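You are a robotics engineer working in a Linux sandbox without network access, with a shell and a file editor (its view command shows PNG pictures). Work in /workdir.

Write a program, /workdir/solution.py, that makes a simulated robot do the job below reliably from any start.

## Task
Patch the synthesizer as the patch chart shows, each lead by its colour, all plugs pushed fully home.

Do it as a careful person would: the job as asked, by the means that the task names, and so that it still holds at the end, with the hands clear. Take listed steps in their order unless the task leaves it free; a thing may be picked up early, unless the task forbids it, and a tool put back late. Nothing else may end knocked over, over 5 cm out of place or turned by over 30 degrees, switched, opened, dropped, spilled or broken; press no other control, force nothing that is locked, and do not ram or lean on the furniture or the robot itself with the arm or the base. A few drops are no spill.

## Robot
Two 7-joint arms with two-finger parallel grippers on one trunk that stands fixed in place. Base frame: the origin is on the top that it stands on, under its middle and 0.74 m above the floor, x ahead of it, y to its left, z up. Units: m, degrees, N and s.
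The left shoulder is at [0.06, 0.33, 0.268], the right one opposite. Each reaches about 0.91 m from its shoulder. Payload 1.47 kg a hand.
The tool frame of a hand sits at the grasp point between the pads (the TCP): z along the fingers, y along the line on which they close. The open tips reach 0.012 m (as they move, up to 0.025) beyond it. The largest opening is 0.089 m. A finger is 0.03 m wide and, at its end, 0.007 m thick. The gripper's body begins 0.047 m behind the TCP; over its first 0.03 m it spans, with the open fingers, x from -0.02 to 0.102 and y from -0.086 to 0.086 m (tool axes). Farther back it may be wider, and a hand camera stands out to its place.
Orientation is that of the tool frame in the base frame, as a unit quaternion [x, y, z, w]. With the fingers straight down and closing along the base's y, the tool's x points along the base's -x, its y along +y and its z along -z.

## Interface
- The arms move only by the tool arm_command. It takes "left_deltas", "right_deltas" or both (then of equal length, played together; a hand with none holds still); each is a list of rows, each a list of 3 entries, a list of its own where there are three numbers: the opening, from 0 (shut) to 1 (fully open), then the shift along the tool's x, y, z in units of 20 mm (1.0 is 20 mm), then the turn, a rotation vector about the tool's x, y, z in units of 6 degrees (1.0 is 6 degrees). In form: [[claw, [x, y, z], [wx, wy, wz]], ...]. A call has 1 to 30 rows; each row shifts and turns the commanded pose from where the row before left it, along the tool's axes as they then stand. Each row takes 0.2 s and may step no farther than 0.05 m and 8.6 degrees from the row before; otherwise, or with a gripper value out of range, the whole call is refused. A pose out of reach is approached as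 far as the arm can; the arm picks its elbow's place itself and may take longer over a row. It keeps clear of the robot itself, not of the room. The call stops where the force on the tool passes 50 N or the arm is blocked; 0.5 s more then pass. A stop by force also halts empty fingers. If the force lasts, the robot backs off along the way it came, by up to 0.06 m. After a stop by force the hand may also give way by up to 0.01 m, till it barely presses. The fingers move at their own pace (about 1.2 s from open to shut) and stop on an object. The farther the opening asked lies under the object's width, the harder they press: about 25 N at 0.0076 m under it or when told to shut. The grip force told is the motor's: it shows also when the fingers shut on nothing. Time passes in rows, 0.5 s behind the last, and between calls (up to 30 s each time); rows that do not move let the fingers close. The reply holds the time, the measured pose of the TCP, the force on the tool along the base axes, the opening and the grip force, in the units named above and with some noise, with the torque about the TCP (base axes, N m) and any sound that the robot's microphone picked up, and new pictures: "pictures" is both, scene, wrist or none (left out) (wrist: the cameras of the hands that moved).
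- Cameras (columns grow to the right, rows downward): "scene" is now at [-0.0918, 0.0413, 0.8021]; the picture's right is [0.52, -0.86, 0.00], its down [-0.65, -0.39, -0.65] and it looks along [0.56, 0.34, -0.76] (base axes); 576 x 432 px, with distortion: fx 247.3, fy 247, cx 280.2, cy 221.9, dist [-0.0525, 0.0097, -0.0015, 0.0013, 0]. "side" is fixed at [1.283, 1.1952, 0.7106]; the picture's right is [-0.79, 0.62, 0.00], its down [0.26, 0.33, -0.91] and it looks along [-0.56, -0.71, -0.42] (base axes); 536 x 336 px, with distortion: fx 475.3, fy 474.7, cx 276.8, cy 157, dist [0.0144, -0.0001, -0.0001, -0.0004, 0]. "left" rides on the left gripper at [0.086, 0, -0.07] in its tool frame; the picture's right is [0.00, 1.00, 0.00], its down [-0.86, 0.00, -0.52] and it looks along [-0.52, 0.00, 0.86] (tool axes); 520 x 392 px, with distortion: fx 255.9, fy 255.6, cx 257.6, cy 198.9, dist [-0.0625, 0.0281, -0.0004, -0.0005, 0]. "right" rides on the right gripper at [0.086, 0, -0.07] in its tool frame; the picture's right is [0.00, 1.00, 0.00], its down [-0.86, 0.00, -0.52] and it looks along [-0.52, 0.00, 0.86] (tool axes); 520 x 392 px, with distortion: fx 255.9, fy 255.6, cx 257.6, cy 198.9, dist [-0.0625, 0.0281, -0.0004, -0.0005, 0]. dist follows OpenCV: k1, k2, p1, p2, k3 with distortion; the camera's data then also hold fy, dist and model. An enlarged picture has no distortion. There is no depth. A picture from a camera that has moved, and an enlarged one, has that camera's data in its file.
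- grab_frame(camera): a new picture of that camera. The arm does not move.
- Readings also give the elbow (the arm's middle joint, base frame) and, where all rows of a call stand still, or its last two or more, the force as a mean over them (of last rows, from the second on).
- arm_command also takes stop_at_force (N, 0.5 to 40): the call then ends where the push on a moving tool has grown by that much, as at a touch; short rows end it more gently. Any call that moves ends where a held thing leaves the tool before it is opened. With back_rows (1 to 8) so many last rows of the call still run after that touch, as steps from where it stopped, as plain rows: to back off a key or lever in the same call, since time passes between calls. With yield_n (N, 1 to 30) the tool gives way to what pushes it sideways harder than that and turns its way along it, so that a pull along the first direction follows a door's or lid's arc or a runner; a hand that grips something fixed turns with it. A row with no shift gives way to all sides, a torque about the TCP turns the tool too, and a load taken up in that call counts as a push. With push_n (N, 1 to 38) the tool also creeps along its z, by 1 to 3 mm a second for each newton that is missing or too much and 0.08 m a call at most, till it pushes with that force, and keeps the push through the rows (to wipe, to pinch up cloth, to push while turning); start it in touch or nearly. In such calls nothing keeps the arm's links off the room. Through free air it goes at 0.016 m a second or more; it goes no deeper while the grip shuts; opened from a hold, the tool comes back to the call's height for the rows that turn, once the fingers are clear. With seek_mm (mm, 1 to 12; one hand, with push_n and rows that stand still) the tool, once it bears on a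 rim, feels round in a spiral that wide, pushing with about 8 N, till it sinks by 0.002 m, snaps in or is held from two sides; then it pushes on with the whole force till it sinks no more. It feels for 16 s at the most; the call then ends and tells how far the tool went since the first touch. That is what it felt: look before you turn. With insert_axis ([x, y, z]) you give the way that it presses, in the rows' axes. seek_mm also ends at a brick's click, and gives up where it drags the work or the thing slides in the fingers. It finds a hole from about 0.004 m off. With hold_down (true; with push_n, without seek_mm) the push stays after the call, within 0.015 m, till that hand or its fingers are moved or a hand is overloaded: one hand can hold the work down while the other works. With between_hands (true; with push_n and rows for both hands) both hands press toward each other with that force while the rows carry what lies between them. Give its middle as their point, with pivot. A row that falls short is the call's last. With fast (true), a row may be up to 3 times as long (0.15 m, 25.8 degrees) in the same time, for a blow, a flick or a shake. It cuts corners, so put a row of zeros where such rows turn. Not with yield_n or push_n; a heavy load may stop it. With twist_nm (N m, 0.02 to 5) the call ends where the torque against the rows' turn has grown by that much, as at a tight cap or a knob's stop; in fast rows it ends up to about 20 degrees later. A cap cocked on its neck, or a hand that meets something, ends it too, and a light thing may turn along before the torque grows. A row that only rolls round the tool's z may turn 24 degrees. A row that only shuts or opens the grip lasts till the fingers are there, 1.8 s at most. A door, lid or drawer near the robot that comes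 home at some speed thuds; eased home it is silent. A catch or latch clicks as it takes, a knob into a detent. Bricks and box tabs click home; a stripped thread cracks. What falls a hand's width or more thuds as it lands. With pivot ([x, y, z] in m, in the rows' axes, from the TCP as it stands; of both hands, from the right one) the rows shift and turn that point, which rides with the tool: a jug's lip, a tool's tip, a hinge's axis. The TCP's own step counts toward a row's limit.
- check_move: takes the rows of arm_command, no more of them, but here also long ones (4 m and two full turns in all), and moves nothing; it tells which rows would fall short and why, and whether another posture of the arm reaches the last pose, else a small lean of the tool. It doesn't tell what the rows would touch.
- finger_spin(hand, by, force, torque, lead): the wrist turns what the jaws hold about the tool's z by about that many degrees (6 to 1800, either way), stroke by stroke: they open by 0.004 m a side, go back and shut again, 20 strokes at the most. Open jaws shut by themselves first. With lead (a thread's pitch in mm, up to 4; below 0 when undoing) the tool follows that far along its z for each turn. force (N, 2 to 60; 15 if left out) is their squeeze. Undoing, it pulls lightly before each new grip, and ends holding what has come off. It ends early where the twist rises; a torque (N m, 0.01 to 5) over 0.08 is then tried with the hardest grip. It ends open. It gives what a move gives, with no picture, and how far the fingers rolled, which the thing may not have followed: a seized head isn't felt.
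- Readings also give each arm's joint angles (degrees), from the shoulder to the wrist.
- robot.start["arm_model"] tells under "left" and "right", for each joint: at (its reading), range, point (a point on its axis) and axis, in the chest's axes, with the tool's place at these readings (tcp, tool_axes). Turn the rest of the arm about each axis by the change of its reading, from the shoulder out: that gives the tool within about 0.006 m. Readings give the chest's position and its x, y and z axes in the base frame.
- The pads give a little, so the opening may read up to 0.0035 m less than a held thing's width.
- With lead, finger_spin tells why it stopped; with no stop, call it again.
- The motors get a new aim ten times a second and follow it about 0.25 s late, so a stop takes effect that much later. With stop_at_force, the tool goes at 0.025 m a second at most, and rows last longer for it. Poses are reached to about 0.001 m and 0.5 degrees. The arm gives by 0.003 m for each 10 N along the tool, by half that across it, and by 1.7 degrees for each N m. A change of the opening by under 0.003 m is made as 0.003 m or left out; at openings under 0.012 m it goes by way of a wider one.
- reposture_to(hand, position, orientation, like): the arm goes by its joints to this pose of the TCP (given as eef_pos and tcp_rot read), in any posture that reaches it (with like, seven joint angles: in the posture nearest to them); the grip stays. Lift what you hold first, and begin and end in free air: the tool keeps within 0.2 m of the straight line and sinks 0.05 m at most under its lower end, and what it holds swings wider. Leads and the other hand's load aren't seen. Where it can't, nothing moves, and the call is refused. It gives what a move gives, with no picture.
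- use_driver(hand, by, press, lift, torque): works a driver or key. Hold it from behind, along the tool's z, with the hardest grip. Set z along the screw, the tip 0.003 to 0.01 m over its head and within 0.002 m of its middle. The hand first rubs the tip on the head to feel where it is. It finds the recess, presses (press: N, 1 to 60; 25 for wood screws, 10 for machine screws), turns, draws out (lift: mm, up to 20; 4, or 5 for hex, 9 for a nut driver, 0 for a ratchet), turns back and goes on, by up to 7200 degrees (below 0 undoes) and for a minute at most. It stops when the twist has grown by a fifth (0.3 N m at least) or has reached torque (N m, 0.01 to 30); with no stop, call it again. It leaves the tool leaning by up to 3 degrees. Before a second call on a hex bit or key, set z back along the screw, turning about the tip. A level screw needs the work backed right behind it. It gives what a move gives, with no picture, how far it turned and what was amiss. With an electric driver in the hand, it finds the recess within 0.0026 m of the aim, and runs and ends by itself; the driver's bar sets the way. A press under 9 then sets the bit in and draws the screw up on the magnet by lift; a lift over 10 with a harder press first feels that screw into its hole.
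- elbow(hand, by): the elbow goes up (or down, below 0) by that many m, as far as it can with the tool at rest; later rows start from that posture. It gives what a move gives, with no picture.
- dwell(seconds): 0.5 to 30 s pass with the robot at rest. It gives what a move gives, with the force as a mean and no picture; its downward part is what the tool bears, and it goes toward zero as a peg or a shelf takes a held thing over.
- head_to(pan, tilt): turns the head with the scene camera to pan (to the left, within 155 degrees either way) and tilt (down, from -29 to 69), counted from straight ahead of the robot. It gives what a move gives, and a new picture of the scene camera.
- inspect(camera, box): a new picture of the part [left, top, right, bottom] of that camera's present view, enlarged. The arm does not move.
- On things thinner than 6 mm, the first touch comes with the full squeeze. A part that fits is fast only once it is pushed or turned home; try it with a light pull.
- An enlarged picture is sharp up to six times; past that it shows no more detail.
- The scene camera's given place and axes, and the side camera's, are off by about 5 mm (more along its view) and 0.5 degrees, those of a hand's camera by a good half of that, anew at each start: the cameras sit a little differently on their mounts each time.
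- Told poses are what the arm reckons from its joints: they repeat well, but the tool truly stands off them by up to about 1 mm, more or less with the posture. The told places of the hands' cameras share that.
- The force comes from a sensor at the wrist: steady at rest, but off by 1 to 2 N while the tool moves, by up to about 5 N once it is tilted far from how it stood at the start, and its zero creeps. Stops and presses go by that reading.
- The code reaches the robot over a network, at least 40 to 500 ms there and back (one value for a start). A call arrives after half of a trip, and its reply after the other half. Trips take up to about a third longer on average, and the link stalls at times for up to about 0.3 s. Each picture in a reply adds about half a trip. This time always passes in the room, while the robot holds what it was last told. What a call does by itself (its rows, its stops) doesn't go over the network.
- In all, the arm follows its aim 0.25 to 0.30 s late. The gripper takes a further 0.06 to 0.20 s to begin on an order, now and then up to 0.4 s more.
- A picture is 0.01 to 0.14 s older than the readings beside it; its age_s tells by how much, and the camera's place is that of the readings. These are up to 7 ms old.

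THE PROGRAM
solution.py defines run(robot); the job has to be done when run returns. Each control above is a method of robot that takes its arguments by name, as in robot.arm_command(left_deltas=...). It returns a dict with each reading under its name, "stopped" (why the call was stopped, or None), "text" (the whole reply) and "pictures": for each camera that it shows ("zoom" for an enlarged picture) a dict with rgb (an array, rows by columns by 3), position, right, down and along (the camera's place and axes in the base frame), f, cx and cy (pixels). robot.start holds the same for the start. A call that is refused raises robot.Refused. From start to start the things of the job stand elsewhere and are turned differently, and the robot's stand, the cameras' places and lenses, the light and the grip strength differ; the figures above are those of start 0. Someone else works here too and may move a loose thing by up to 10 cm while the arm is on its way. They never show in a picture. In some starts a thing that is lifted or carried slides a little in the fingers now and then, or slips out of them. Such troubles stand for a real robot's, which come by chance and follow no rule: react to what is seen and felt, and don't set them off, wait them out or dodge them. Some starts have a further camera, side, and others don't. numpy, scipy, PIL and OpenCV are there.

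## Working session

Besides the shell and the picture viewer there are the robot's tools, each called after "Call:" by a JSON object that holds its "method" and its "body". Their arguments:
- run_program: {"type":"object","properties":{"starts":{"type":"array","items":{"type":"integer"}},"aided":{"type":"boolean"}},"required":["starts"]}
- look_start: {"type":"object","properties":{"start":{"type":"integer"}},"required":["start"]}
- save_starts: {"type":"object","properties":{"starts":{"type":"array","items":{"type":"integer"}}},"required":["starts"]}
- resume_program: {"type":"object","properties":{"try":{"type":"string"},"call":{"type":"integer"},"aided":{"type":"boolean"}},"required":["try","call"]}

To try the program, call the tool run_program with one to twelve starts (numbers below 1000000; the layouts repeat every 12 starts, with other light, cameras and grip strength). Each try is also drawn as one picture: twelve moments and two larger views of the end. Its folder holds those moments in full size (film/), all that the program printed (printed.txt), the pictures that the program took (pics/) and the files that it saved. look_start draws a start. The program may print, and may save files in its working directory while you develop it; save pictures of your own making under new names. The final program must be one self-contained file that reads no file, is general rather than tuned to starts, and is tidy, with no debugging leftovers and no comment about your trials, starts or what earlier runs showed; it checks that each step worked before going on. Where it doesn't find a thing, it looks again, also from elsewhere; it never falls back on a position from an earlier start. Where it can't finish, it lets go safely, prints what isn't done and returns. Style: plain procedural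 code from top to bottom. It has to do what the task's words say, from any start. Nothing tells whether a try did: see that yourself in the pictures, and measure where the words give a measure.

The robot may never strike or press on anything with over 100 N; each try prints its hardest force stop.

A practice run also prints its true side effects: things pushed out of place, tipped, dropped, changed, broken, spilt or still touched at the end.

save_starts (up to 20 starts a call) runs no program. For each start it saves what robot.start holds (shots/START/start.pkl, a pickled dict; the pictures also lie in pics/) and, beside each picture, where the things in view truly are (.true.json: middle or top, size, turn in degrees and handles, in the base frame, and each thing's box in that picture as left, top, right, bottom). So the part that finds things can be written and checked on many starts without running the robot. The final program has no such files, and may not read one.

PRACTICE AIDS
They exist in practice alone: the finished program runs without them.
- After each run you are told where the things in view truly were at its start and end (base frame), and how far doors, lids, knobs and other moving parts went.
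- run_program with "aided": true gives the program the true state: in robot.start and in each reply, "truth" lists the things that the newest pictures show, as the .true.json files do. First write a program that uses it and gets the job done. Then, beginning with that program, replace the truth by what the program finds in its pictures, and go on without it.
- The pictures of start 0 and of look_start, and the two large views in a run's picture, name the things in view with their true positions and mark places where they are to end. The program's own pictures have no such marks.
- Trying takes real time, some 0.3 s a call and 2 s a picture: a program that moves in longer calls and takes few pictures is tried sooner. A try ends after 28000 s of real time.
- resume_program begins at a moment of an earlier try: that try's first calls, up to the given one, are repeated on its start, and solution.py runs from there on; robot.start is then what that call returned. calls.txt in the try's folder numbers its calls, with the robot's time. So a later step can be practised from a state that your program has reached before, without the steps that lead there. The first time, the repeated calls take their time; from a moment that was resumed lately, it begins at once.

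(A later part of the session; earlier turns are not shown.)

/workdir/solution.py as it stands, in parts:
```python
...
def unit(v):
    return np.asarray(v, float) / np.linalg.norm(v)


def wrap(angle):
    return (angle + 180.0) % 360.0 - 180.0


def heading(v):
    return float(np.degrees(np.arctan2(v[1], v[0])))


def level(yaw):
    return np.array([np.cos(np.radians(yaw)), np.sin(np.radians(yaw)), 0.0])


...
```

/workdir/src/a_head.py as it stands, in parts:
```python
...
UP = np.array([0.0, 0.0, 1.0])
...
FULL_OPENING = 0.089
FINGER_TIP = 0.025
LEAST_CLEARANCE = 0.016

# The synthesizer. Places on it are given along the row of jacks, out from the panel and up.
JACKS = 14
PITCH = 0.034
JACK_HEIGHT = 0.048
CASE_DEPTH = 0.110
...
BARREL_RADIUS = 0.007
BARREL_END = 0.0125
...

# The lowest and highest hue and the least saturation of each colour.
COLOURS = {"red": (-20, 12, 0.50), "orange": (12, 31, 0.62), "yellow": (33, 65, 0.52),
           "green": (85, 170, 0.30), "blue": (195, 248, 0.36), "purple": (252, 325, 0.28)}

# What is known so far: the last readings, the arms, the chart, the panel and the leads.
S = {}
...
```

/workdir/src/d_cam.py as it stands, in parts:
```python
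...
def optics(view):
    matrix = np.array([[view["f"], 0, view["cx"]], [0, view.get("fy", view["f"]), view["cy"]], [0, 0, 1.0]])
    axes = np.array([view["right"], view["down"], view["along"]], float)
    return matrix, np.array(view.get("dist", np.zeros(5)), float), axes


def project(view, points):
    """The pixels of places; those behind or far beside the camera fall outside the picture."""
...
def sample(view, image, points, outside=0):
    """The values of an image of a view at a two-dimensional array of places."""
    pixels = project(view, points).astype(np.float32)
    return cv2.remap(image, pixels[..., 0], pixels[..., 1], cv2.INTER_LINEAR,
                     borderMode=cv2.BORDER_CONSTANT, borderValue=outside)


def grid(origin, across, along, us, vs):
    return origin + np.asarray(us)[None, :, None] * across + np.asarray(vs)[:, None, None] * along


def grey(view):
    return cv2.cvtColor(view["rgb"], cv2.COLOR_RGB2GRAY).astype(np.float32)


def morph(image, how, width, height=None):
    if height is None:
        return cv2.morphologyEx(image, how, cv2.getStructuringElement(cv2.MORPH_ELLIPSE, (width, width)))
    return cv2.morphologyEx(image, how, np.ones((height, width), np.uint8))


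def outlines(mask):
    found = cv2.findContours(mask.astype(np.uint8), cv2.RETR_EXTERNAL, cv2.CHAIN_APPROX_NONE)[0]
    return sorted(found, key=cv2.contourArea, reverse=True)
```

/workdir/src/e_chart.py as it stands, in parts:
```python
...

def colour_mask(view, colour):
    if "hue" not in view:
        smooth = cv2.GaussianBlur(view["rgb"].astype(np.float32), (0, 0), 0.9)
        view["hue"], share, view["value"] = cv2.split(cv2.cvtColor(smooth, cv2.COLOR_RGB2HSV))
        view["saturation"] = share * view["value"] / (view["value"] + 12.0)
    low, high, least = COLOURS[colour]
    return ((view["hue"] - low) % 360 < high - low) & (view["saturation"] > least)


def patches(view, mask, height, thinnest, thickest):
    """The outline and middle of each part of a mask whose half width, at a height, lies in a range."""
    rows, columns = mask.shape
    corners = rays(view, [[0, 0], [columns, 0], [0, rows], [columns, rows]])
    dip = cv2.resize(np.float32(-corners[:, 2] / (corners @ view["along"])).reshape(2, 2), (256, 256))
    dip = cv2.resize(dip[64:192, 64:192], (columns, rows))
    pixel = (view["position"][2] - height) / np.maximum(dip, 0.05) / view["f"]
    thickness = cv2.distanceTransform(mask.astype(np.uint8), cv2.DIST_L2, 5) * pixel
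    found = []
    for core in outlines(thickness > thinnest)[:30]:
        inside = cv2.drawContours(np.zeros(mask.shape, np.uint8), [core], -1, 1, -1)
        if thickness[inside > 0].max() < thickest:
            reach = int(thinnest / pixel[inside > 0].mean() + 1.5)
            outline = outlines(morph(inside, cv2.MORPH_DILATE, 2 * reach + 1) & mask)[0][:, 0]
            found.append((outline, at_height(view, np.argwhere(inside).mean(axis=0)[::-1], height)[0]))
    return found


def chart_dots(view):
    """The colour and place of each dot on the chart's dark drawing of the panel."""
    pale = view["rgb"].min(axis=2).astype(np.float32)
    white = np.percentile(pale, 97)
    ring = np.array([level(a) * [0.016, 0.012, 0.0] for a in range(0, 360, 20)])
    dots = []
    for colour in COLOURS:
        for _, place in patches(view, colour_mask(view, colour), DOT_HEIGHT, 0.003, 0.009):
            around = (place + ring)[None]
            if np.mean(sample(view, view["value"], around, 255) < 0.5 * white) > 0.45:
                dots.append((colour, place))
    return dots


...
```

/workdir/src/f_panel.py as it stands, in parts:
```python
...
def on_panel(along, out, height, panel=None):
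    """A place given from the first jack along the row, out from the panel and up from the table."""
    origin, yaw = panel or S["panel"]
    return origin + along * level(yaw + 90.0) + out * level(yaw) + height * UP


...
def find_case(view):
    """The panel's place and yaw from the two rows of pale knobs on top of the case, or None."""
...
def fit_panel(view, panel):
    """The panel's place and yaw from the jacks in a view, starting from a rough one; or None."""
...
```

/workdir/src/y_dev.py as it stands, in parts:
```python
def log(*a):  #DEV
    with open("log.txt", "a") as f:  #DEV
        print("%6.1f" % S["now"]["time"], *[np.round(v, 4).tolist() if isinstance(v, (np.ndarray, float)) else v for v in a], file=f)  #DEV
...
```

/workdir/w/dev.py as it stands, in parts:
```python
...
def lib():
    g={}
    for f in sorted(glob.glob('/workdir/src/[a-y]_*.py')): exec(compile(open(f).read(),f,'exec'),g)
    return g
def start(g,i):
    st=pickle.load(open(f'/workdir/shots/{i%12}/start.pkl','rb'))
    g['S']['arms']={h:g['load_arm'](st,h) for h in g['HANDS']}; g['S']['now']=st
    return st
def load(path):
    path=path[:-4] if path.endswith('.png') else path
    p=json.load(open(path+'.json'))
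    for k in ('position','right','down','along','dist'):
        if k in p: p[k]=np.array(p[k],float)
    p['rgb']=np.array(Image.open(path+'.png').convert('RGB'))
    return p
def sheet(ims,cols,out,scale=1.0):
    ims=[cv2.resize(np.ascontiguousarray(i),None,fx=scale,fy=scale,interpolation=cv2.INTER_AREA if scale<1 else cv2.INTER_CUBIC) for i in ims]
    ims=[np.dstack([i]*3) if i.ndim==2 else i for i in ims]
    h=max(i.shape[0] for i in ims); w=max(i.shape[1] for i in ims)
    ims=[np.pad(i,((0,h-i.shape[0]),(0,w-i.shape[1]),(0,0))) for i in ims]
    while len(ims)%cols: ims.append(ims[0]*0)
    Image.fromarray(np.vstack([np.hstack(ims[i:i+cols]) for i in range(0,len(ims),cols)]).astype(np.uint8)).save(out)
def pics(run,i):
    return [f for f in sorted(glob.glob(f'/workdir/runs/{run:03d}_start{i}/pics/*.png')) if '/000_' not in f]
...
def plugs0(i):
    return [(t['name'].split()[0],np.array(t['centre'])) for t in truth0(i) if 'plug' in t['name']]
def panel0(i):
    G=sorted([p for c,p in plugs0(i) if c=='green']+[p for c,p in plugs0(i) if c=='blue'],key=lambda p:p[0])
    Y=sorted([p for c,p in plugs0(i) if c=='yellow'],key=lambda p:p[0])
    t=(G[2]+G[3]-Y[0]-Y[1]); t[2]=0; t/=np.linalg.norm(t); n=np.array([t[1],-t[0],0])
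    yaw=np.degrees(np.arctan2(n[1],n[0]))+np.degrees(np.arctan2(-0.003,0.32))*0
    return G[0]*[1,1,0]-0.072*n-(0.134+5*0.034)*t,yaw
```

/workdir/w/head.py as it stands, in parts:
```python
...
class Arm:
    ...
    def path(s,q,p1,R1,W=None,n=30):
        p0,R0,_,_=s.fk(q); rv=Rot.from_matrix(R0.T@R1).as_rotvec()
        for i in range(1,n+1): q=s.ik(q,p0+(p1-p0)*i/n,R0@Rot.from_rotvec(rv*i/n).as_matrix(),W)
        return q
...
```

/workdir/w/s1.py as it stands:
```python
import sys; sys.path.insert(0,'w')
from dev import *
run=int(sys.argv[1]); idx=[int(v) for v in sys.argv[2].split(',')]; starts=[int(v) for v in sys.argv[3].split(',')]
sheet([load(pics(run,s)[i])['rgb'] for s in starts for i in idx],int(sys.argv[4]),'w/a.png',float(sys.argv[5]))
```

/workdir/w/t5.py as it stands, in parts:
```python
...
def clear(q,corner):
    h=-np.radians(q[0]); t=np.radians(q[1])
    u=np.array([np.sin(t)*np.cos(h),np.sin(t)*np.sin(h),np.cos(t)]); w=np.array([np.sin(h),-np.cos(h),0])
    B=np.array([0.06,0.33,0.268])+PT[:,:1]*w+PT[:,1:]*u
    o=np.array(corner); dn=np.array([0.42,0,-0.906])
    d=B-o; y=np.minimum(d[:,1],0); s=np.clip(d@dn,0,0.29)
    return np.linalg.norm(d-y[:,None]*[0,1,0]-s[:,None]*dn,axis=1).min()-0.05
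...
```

View /workdir/w/a.png

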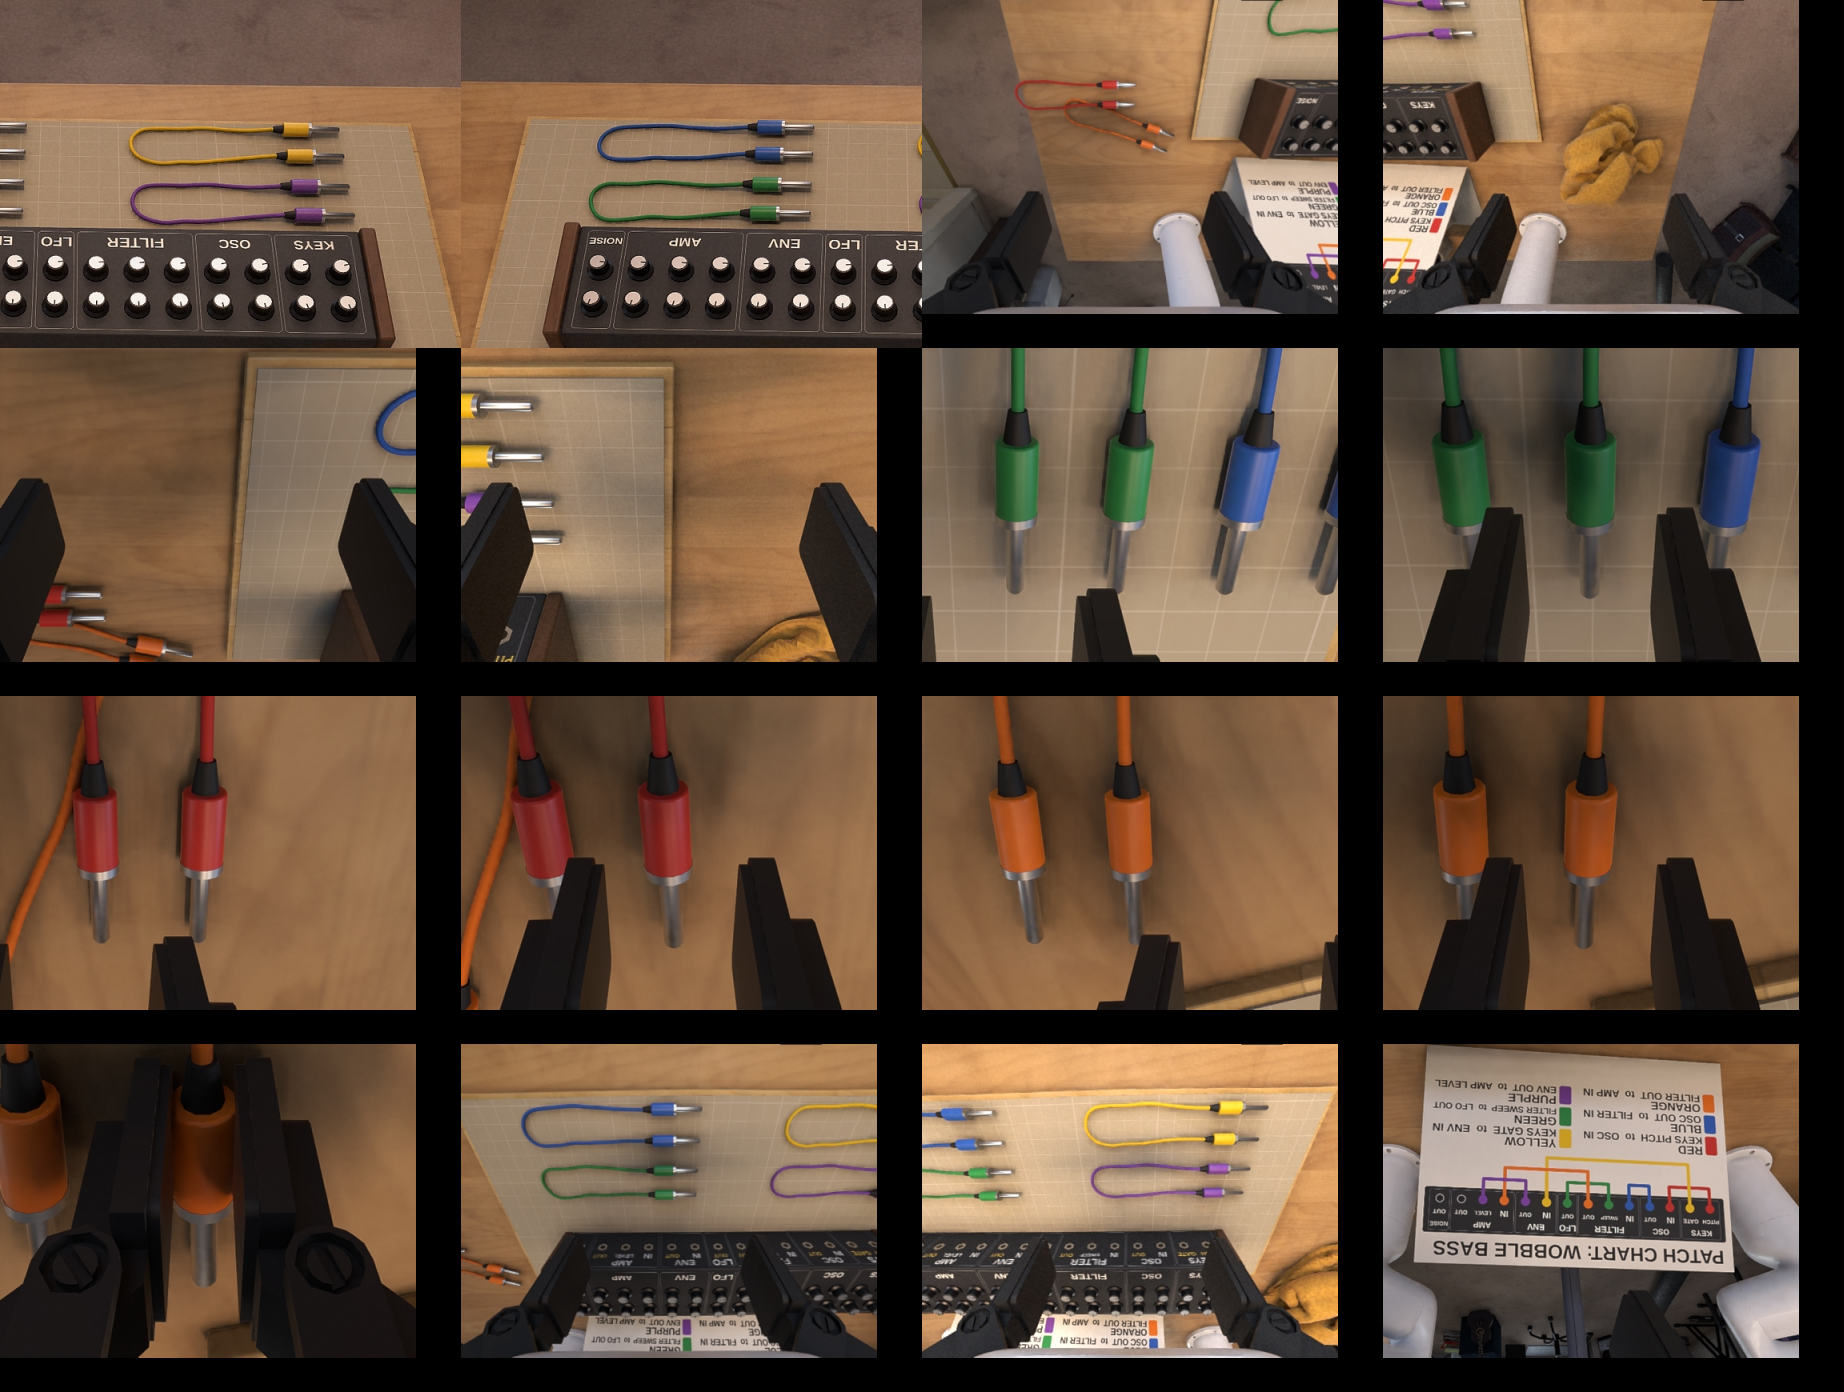

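```bash
cd /workdir; cat > src/g_plugs.py <<'E'
# ---------------------------------------------------------------- finding plugs

def camera_offset(view, p, R):
    """How far a hand's camera sits off its told place, in its own axes, from the open fingers' tips; or None."""
    cell = 0.00015
    wide, inner, depth = FINGER_CORNER
    across, along = np.meshgrid(np.arange(-40, 71) * cell, np.arange(-55, 26) * cell)
    finger = np.float32((along > 0) | (across > FINGER_THICKNESS) | (across < 0.54 * along))
    steps = np.arange(-150, 151) * cell
    image = np.minimum(grey(view), 0.6 * np.percentile(grey(view), 70))
    matrix, target = np.zeros((3, 3)), np.zeros(3)
    for side in (1.0, -1.0):
        corner = p + R @ [wide, side * inner, depth]
        places = grid(corner, side * R[:, 1], R[:, 2], steps, steps)
        _, likeness, _, (column, line) = cv2.minMaxLoc(
            cv2.matchTemplate(sample(view, image, places), finger, cv2.TM_CCOEFF_NORMED))
        log("finger", likeness)  #DEV
        if likeness < 0.85:
            return None
        way = unit(places[line + 55, column + 40] - view["position"])
        matrix += np.eye(3) - np.outer(way, way)
        target += (np.eye(3) - np.outer(way, way)) @ corner
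    offset = optics(view)[2] @ (np.linalg.solve(matrix, target) - view["position"])
    return offset if np.linalg.norm(offset) < 0.015 else None


def plug_pattern(view, colour, centre, axes):
    """For each direction of the cable, how well a view shows a black sleeve, a cable and a bare pin."""
    def along(image, distances):
        return sample(view, image, centre + axes[:, None] * np.array(distances)[:, None])

    mask = np.float32(colour_mask(view, colour))
    barrel = along(view["value"], [-0.006, 0.0, 0.004])
    sleeve = along(view["value"], [0.017, 0.019, 0.021]).min(axis=1) / (np.median(barrel) + 1.0)
    pin = along(view["saturation"], [-0.021, -0.026, -0.031, -0.036]).mean(axis=1)
    return (np.clip(1.0 - sleeve, 0.0, 0.6) / 0.6 + np.clip(0.5 - pin, 0.0, 0.3) / 0.6
            + 0.5 * along(mask, [0.028, 0.031, 0.034]).max(axis=1) + 0.5 * along(mask, [-0.008, 0.008]).mean(axis=1))


def plugs_in(view, colour, height):
    """The loose plugs of a colour that a view shows, if they lie at about that height."""
    mask = morph(np.uint8(colour_mask(view, colour)), cv2.MORPH_CLOSE, 3)
    axes = np.array([level(yaw) for yaw in range(0, 360, 5)])
    found = []
    for outline, centre in patches(view, mask, height, 0.0042, 0.0125):
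        pattern = plug_pattern(view, colour, centre, axes)
        pattern = (pattern + np.roll(pattern, 1) + np.roll(pattern, -1)) / 3
        if pattern.max() > 1.5:
            axis = unit(axes[pattern > pattern.max() - 0.1].sum(axis=0))
            found.append({"centre": centre, "axis": axis, "likeness": pattern.max(), "seen": [(view, outline)]})
    return sorted(found, key=lambda plug: -plug["likeness"])


def barrel_misses(centre, axis, seen):
    """By how much a barrel's outline lies outside of what some views show, in sixteen directions each."""
    side = unit(np.cross(axis, UP))
    angles = np.arange(24)[:, None] * np.pi / 12
    rim = BARREL_RADIUS * (np.cos(angles) * side + np.sin(angles) * np.cross(side, axis))
    rims = np.vstack([centre + rim + axis * end for end in (-BARREL_END, BARREL_END - 0.0005)])
    ways = np.array([level(yaw)[:2] for yaw in np.arange(16) * 22.5]).T
    misses = []
    for view, outline in seen:
        pixel = (centre - view["position"]) @ view["along"] / view["f"]
        misses.append(((project(view, rims) @ ways).max(axis=0) - (outline @ ways).max(axis=0) - 0.4) * pixel)
    return np.concatenate(misses)


def fit_plug(plug, seen, height_doubt, pitch_doubt):
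    """A plug's place and direction from its barrel's outlines, starting from a rough guess."""
    def axis_of(guess):
        return level(guess[3]) * np.cos(np.radians(guess[4])) + UP * np.sin(np.radians(guess[4]))

    def cost(guess):
        misses = barrel_misses(guess[:3], axis_of(guess), seen) + guess[5]
        return np.r_[misses / 0.0002, (guess - first)[[2, 4, 5]] / [height_doubt, pitch_doubt, 0.0002]]

    first = np.r_[plug["centre"], heading(plug["axis"]), np.degrees(np.arcsin(plug["axis"][2])), 0.0]
    fitted = least_squares(cost, first, loss="soft_l1", x_scale=[0.001, 0.001, 0.001, 3.0, 3.0, 0.0002]).x
    misses = barrel_misses(fitted[:3], axis_of(fitted), seen) + fitted[5]
    return {"centre": fitted[:3], "axis": axis_of(fitted), "miss": float(np.sqrt(np.mean(misses ** 2))),
            "seen": seen}


E
python3 - <<'E'
s=open('/workdir/src/a_head.py').read()
s=s.replace("FINGER_TIP = 0.025\n","FINGER_TIP = 0.025\nFINGER_THICKNESS = 0.007\nFINGER_CORNER = (0.015, 0.0444, 0.012)\n")
open('/workdir/src/a_head.py','w').write(s)
E
cat >> w/dev.py <<'E'
def tool_of(v):
    a=np.array([[0,1,0],[-0.8564,0,-0.5163],[-0.5163,0,0.8564]])
    R=np.array([v['right'],v['down'],v['along']]).T@a
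    return v['position']-R@[0.086,0,-0.07],R
E
cat > w/t16.py <<'E'
import sys; sys.path.insert(0,'w')
from dev import *
g=lib(); L=[]; g['log']=lambda *a: L.append(a); globals().update(g)
O=[]
for s in range(108,120):
    P=pics(11,s); T=panel0(s); S['panel']=T; c=find_case(load(P[1]))
    for h,i in (('L',6),('R',8)):
        v=load(P[i]); L.clear(); o=camera_offset(v,*tool_of(v)); lk=[round(l[1],2) for l in L]
        if o is None: print(s,h,None,lk); continue
        w=load(P[i+1]); r0=fit_panel(w,c); w['position']=w['position']+optics(w)[2].T@o; r=fit_panel(w,c)
        f=lambda r: None if r is None else ((on_panel(7*PITCH,0,0,r)-on_panel(7*PITCH,0,0))@np.array([level(T[1]+90),level(T[1]),UP]).T*1e3).round(1)
        print(s,h,(o*1e3).round(1),lk,f(r0),f(r),r and round(r[1]-T[1],2)); O.append(np.r_[o*1e3,f(r0),f(r)] if r and r0 else np.full(9,np.nan))
print(np.nanmean(O,0),np.nanstd(O,0))
E
python3 w/t16.py; python3 - <<'E'
import json,numpy as np
from scipy.spatial.transform import Rotation as Ro
import pickle
st=pickle.load(open('/workdir/shots/0/start.pkl','rb')); v=st['pictures']['left']; R=Ro.from_quat(st['left_tcp_rot']).as_matrix()
print(R.T@(np.array(v['position'])-st['left_eef_pos']),R.T@v['down'],R.T@v['along'],v.keys(),type(v['position']))
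E
```

```text
108 L None [0.89, 0.6]
108 R None [0.74]
109 L None [0.9, 0.81]
109 R None [0.82]
110 L [-1.  -2.   2.7] [0.9, 0.94] [-3.2 -1.1  1.9] [-2.1 -0.8 -1.5] 0.06
110 R None [0.92, 0.81]
111 L None [0.88, 0.53]
111 R [-0.6 -2.9  0.7] [0.9, 0.88] [-0.5 -1.9  2.1] [0.1 0.4 0.3] 0.26
112 L [ 0.8 -0.9  0.3] [0.91, 0.9] [ 1.3 -0.2 -1.7] [ 0.5  0.4 -2.4] -0.05
112 R [-1.4 -0.6  3.1] [0.88, 0.9] [-2.3  1.4  1.3] [-1.   0.4 -1.6] 0.14
113 L [-1.8 -0.6 -6.4] [0.94, 0.96] [-4.  -4.5 -7. ] [-2.2 -0.9 -2. ] -0.42
113 R None [0.48]
114 L [0.4 0.6 0.9] [0.93, 0.94] [ 1.2  1.  -2.3] [ 0.7 -0.  -2.8] 0.01
114 R [-1.1 -0.3  3.7] [0.89, 0.89] [-2.4  3.8  1.4] [-1.3  2.3 -1.9] -0.43
115 L [0.6 1.9 2.3] [0.91, 0.89] [ 0.9  1.8 -1.8] [ 0.3 -1.1 -2.8] -0.04
115 R [-0.3 -0.  -1.4] [0.94, 0.92] [-1.3 -2.9 -3.9] [-1.  -2.2 -2.9] 0.15
116 L [-3.4  0.  -0.7] [0.88, 0.97] [-4.6  0.8 -4.2] [-1.3  1.2 -3.6] 0.16
116 R None [0.92, 0.69]
117 L [-0.3 -0.5 -0.1] [0.94, 0.96] [-1.5 -0.2 -2.3] [-1.1  0.3 -2.4] 0.34
117 R [-0.6  0.9  0.6] [0.92, 0.9] [-2.4  2.2 -3.1] [-1.8  1.2 -3.1] 0.06
118 L None [0.71]
118 R [-1.3 -1.3  1.9] [0.92, 0.9] [-2.1 -0.7  0.8] [-0.9 -0.5 -1.4] -0.03
119 L None [0.81]
119 R [1.  1.3 0.4] [0.94, 0.9] [ 0.8  0.3 -2.2] [-0.2 -1.1 -2. ] 0.04
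[-0.6533 -0.3161  0.557  -1.4357 -0.0143 -1.5    -0.8071 -0.0286 -2.15  ] [1.1204 1.2151 2.3876 1.8619 2.0746 2.5887 0.9122 1.124  0.9233]
[ 0.0855  0.0005 -0.0697] [-8.551e-01 -4.000e-04 -5.185e-01] [-0.5185  0.      0.8551] dict_keys(['position', 'right', 'down', 'along', 'f', 'cx', 'cy', 'fy', 'dist', 'model', 'age_s', 'rgb']) <class 'numpy.ndarray'>
```

```bash
cd /workdir; python3 w/s1.py 11 6,8 108,109,110,111,113,116,118,119 4 0.8 && echo ok
```

```text
ok
```

View /workdir/w/a.png

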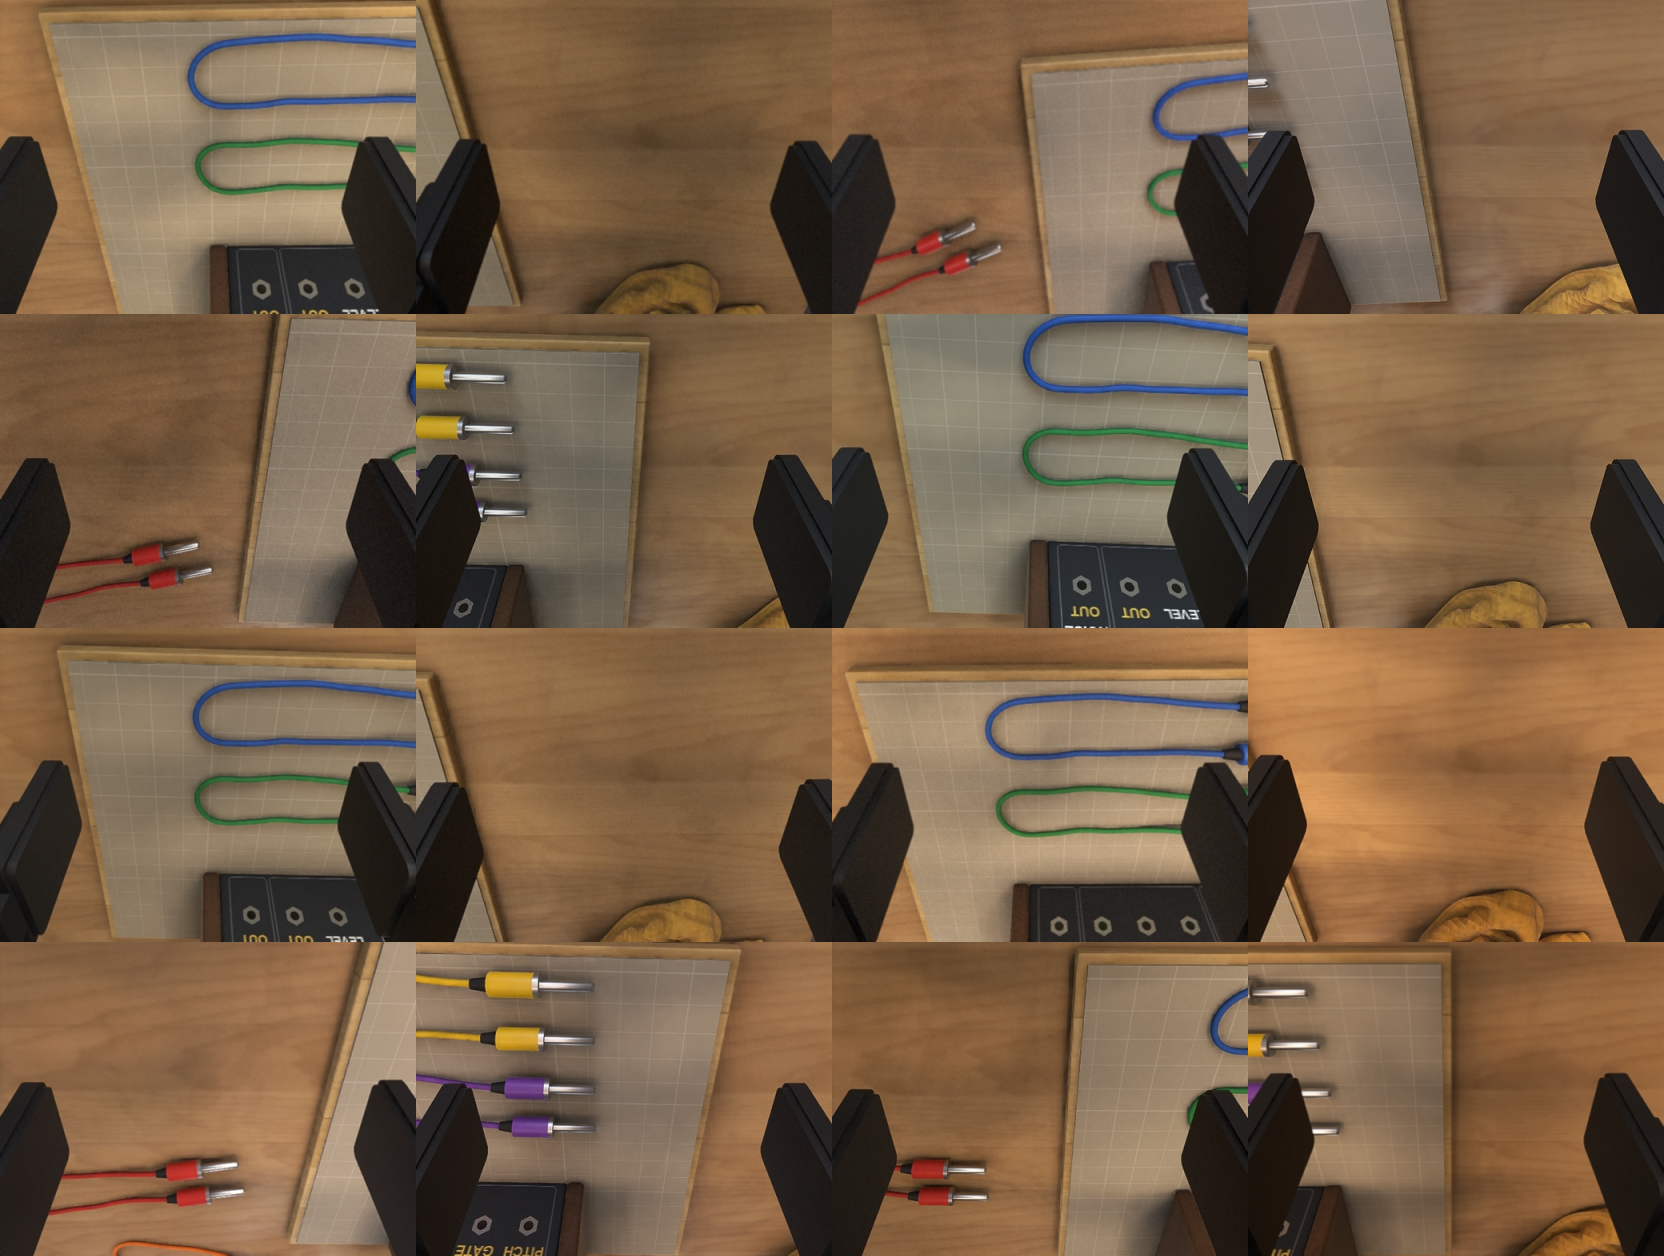

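```bash
cd /workdir; sed -i 's/JACK_HEIGHT = 0.048/JACK_HEIGHT = 0.0465/' src/a_head.py
cat >> w/dev.py <<'E'
def all_plugs(i):
    out=[]; P=plugs0(i); o,yaw=panel0(i); n=np.array([np.cos(np.radians(yaw)),np.sin(np.radians(yaw)),0])
    P=P+[('purple',p-0.075*n) for c,p in P if c=='yellow']
    for c in set(c for c,_ in P):
        a,b=sorted([p for k,p in P if k==c],key=lambda p:p[0]); w=(b-a)/np.linalg.norm(b-a); t=np.array([-w[1],w[0],0])
        out+=[(c,a+0.0115*t,t),(c,b+0.0115*t,t)]
    return out
E
cat > w/t17.py <<'E'
import sys; sys.path.insert(0,'w')
from dev import *
g=lib(); L=[]; g['log']=lambda *a: L.append(a); globals().update(g)
from collections import Counter,defaultdict
C=Counter(); E=defaultdict(list); ims=[]
import time; t0=time.time()
for run,starts,idx in ((11,range(108,120),(1,2,3,4,5,7,9,12,13,15,16,17,19,20,21,23)),(9,range(12),(1,4,6,31))):
  for s in starts:
    P=pics(run,s); T=all_plugs(s)
    for i in idx:
        v=load(P[i]); H,W=v['rgb'].shape[:2]
        for c in COLOURS:
            if run==9 and i==31 and c=='green': continue
            h=0.007 if c in('red','orange') else 0.019
            F=plugs_in(v,c,h); used=set()
            for k,p,t in T:
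                if k!=c: continue
                px=project(v,np.array([p-0.04*t,p+0.035*t]))
                vis=(px>0).all() and (px<[W,H]).all()
                d=[np.linalg.norm(f['centre']-p) for f in F]
                if d and min(d)<0.019:
                    j=int(np.argmin(d)); used.add(j); e=wrap(heading(F[j]['axis'])-heading(t))
                    if vis: E[run,i].append((abs(e),F[j]['likeness'])); C[run,i,'hit']+=1
                    if abs(e)>25 and vis: C[run,i,'yaw']+=1; ims.append((v,p,'yaw %d %s'%(e,c)))
                elif vis:
                    x,y=project(v,p).astype(int)
                    if i in(1,2,3) or v['value'][y,x]>45: C[run,i,'miss']+=1; ims.append((v,p,'miss '+c))
            for j,f in enumerate(F):
                if j not in used: C[run,i,'false']+=1; ims.append((v,f['centre'],'false %.1f %s'%(f['likeness'],c)))
for k in E: print(k,[C[k+(w,)] for w in('hit','miss','false','yaw')],np.percentile(np.array(E[k])[:,0],[50,90,100]).round(0),np.percentile(np.array(E[k])[:,1],[0,10,50]).round(2))
print(len(ims),time.time()-t0)
out=[]
for v,p,t in ims[::max(1,len(ims)//96)][:96]:
    x,y=project(v,p); r=0.06*v['f']/((p-v['position'])@v['along'])
    im=cv2.warpAffine(v['rgb'],np.array([[70/r,0,70-70/r*x],[0,70/r,70-70/r*y]]),(140,140)); cv2.putText(im,t,(2,12),0,0.4,(0,255,255)); out.append(im)
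sheet(out,12,'w/a.png')
E
python3 w/t17.py
```

```text
(11, 1) [115, 3, 12, 4] [ 2.  6. 71.] [1.74 1.88 2.  ]
(11, 2) [48, 0, 0, 0] [2. 4. 4.] [2.11 2.19 2.31]
(11, 3) [48, 0, 2, 0] [2. 3. 6.] [2.17 2.18 2.29]
(11, 4) [56, 0, 19, 1] [ 1.  3. 52.] [1.96 2.15 2.27]
(11, 7) [63, 6, 15, 8] [  1.  40. 166.] [1.81 1.92 2.19]
(11, 9) [94, 0, 42, 2] [ 1.  2. 40.] [2.02 2.13 2.26]
(11, 12) [73, 5, 13, 1] [ 1.  3. 36.] [1.9  2.13 2.22]
(11, 13) [36, 0, 0, 0] [1. 3. 4.] [1.79 2.08 2.21]
(11, 15) [36, 0, 0, 0] [1. 2. 3.] [2.06 2.14 2.23]
(11, 16) [43, 2, 1, 1] [ 1.  4. 67.] [2.01 2.08 2.22]
(11, 17) [24, 0, 1, 0] [1. 3. 5.] [1.97 2.   2.09]
(11, 19) [23, 1, 1, 1] [ 1.  3. 43.] [1.58 1.97 2.1 ]
(11, 20) [44, 7, 12, 0] [1. 5. 6.] [1.85 2.08 2.24]
(11, 21) [21, 3, 1, 5] [  2.  80. 106.] [1.78 1.97 2.13]
(11, 23) [23, 1, 2, 2] [ 1. 14. 92.] [1.97 1.99 2.16]
(11, 5) [8, 0, 54, 0] [2. 3. 4.] [1.99 2.11 2.2 ]
(9, 1) [122, 3, 16, 8] [ 3.  7. 88.] [1.68 1.79 1.96]
(9, 4) [60, 8, 25, 4] [ 1.  6. 92.] [1.69 2.13 2.23]
(9, 6) [89, 1, 6, 2] [ 1.  2. 63.] [1.81 2.02 2.18]
(9, 31) [48, 0, 42, 0] [1. 2. 2.] [2.07 2.17 2.28]
343 12.714503526687622
```

View /workdir/w/a.png

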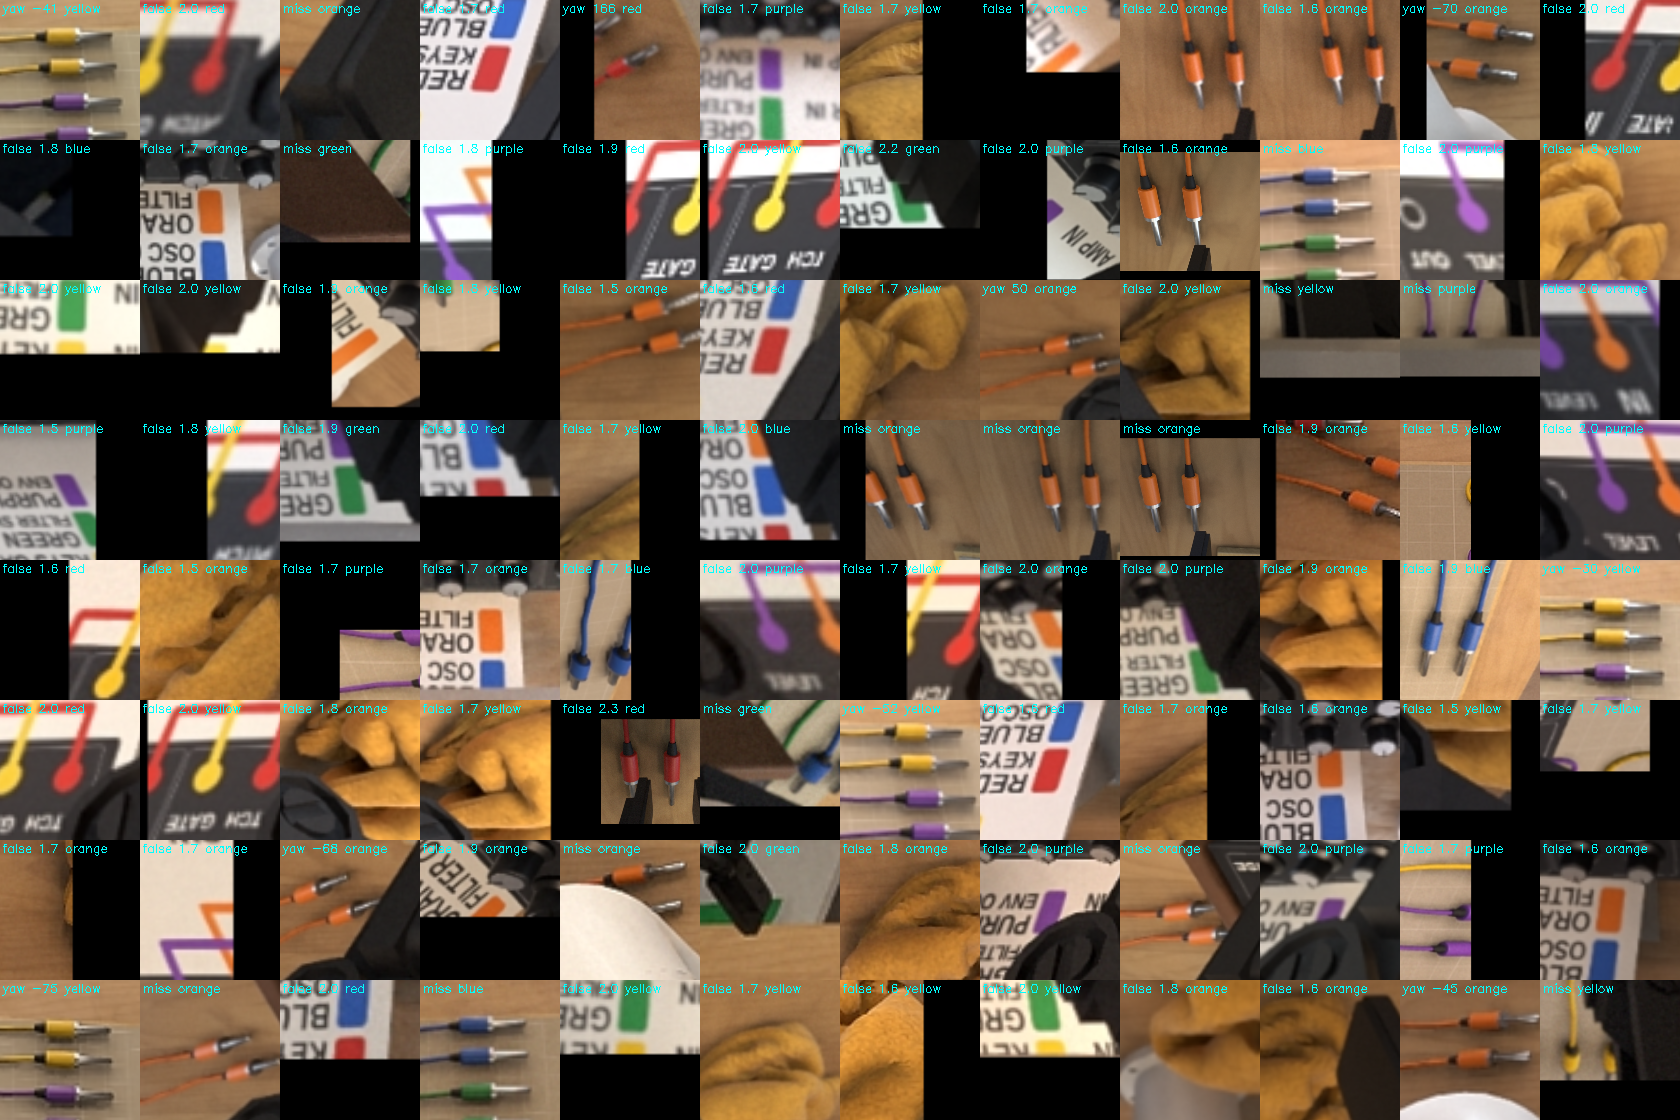

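```bash
cd /workdir; python3 - <<'E'
s=open('src/a_head.py').read()
a=s.index('# The lowest and highest hue'); b=s.index('# What is known so far')
s=s[:a]+'''# For each colour: its range of hues, the channel that is strong in it, the one that is weak, and
# by what share of the brightness they differ at least.
COLOURS = {"red": (-20, 12, 0, 1, 0.46), "orange": (12, 32, 0, 1, 0.37), "yellow": (33, 65, 1, 2, 0.36),
           "green": (80, 170, 1, 0, 0.20), "blue": (195, 248, 2, 0, 0.30), "purple": (252, 330, 2, 1, 0.20)}

'''+s[b:]
open('src/a_head.py','w').write(s)
s=open('src/e_chart.py').read()
a=s.index('def colour_mask'); b=s.index('def patches')
s=s[:a]+'''def purity(view, colour):
    """How strongly each pixel shows a colour, counted from the least that will do."""
    if "smooth" not in view:
        view["smooth"] = cv2.GaussianBlur(view["rgb"].astype(np.float32), (0, 0), 0.8)
        view["hue"], view["saturation"], view["value"] = cv2.split(cv2.cvtColor(view["smooth"], cv2.COLOR_RGB2HSV))
    low, high, strong, weak, least = COLOURS[colour]
    share = (view["smooth"][..., strong] - view["smooth"][..., weak]) / (view["value"] + 12.0)
    return np.where((view["hue"] - low) % 360 < high - low, share, 0) - np.float32(least)


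'''+s[b:]
s=s.replace('colour_mask(view, colour), DOT','purity(view, colour) > 0, DOT')
s=s.replace('''    for core in outlines(thickness > thinnest)[:30]:''','''    for core in outlines(thickness > thinnest)[:20]:''')
open('src/e_chart.py','w').write(s)
s=open('src/g_plugs.py').read()
a=s.index('def plug_pattern'); b=s.index('def barrel_misses')
s=s[:a]+s[b:]+'''def plug_pattern(view, pure, centre, axes):
    """For each direction, how well a view shows a black sleeve and a cable that way and a bare pin the other."""
    def along(image, distances, aside=0.0):
        sides = np.cross(UP, axes)[:, None] * aside
        return sample(view, image, centre + axes[:, None] * np.array(distances)[:, None] + sides, np.nan)

    beside = np.fmax(*[along(view["value"], [0.019], aside)[:, 0] for aside in (-0.009, 0.009)])
    sleeve = along(view["value"], [0.017, 0.019, 0.021]).min(axis=1) / (beside + 1.0)
    pin = along(view["saturation"], [-0.021, -0.026, -0.031, -0.036]).mean(axis=1)
    cable = np.max([along(pure, [0.028, 0.032], aside).max(axis=1) for aside in (-0.002, 0.0, 0.002)], axis=0)
    barrel = along(pure, [-0.008, 0.008]).min(axis=1)
    return np.nan_to_num(np.clip((0.9 - sleeve) / 0.45, 0, 1) + 0.5 * np.clip((0.55 - pin) / 0.25, 0, 1)
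                         + 0.5 * np.clip(1.0 + cable / 0.12, 0, 1) + 0.5 * np.clip(1.0 + barrel / 0.12, 0, 1))


def behind_chart(view, place):
    corner, across, slope = S["chart"]
    a, b, share = np.linalg.solve(np.c_[across, slope, view["position"] - place], view["position"] - corner)
    return -0.03 < a < 1.03 and -0.03 < b < 1.03 and 0 < share < 1.1


def plugs_in(view, colour, height):
    """The plugs of a colour that a view shows, if they lie at about that height; the clearest first."""
    pure = purity(view, colour)
    axes = np.array([level(yaw) for yaw in range(0, 360, 5)])
    found = []
    for margin in (-0.05, 0.0, 0.05, 0.11):
        for outline, centre in patches(view, morph(np.uint8(pure > margin), cv2.MORPH_CLOSE, 3), height, 0.0042, 0.0125):
            pattern = plug_pattern(view, pure, centre, axes)
            pattern = (pattern + np.roll(pattern, 1) + np.roll(pattern, -1)) / 3
            if pattern.max() > 1.8 and not behind_chart(view, centre):
                near = (pattern > pattern.max() - 0.15) & (axes @ axes[pattern.argmax()] > 0.8)
                plug = fit_plug({"centre": centre, "axis": unit(axes[near].sum(axis=0))}, [(view, outline)], 0.0002, 1.0)
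                plug["likeness"] = pattern.max() - plug["miss"] / 0.002
                found.append(plug)
    return distinct([plug for plug in found if plug["likeness"] > 1.4])


def distinct(plugs):
    """The clearest sighting of each plug."""
    kept = []
    for plug in sorted(plugs, key=lambda plug: -plug["likeness"]):
        if all(np.linalg.norm(plug["centre"] - other["centre"]) > 0.013 for other in kept):
            kept.append(plug)
    return kept


'''
open('src/g_plugs.py','w').write(s)
E
sed -i "s/    P=pics(run,s); T=all_plugs(s)/    P=pics(run,s); T=all_plugs(s); S['chart']=read_chart(load(pics(11,108+s%12)[11]))[1]/" w/t17.py; python3 w/t17.py
```

```text
(11, 1) [118, 0, 6, 25] [ 13.  71. 176.] [1.58 1.74 1.96]
(11, 2) [48, 0, 0, 2] [ 5. 13. 98.] [2.28 2.34 2.37]
(11, 3) [48, 0, 0, 1] [ 8. 16. 96.] [2.29 2.3  2.33]
(11, 4) [56, 0, 0, 1] [  2.   7. 175.] [1.61 1.82 2.16]
(11, 7) [57, 12, 4, 7] [ 3. 45. 90.] [1.55 2.07 2.24]
(11, 9) [94, 0, 9, 0] [ 3. 12. 16.] [2.03 2.22 2.28]
(11, 12) [72, 5, 0, 1] [ 2.  4. 49.] [1.99 2.27 2.34]
(11, 13) [36, 0, 0, 0] [1. 2. 4.] [2.22 2.28 2.32]
(11, 15) [36, 0, 0, 0] [1. 4. 7.] [2.   2.22 2.29]
(11, 16) [43, 2, 2, 0] [ 3. 14. 22.] [2.02 2.2  2.26]
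(11, 17) [24, 0, 0, 0] [1. 3. 5.] [2.14 2.14 2.21]
(11, 19) [24, 0, 0, 0] [1. 5. 7.] [2.08 2.11 2.2 ]
(11, 20) [46, 5, 0, 1] [ 2. 11. 31.] [2.1  2.15 2.21]
(11, 21) [24, 0, 0, 0] [1. 3. 4.] [2.09 2.11 2.19]
(11, 23) [24, 0, 0, 0] [ 2. 11. 22.] [2.03 2.08 2.18]
(11, 5) [6, 2, 29, 0] [4. 5. 6.] [2.15 2.17 2.2 ]
(9, 1) [124, 1, 5, 30] [ 14. 143. 179.] [1.47 1.66 1.81]
(9, 4) [61, 7, 7, 13] [  3.  53. 176.] [1.55 1.87 2.31]
(9, 6) [89, 1, 3, 0] [ 1.  5. 12.] [1.74 2.11 2.33]
(9, 31) [47, 1, 10, 0] [ 3. 11. 15.] [1.65 2.19 2.27]
192 106.8344030380249
```

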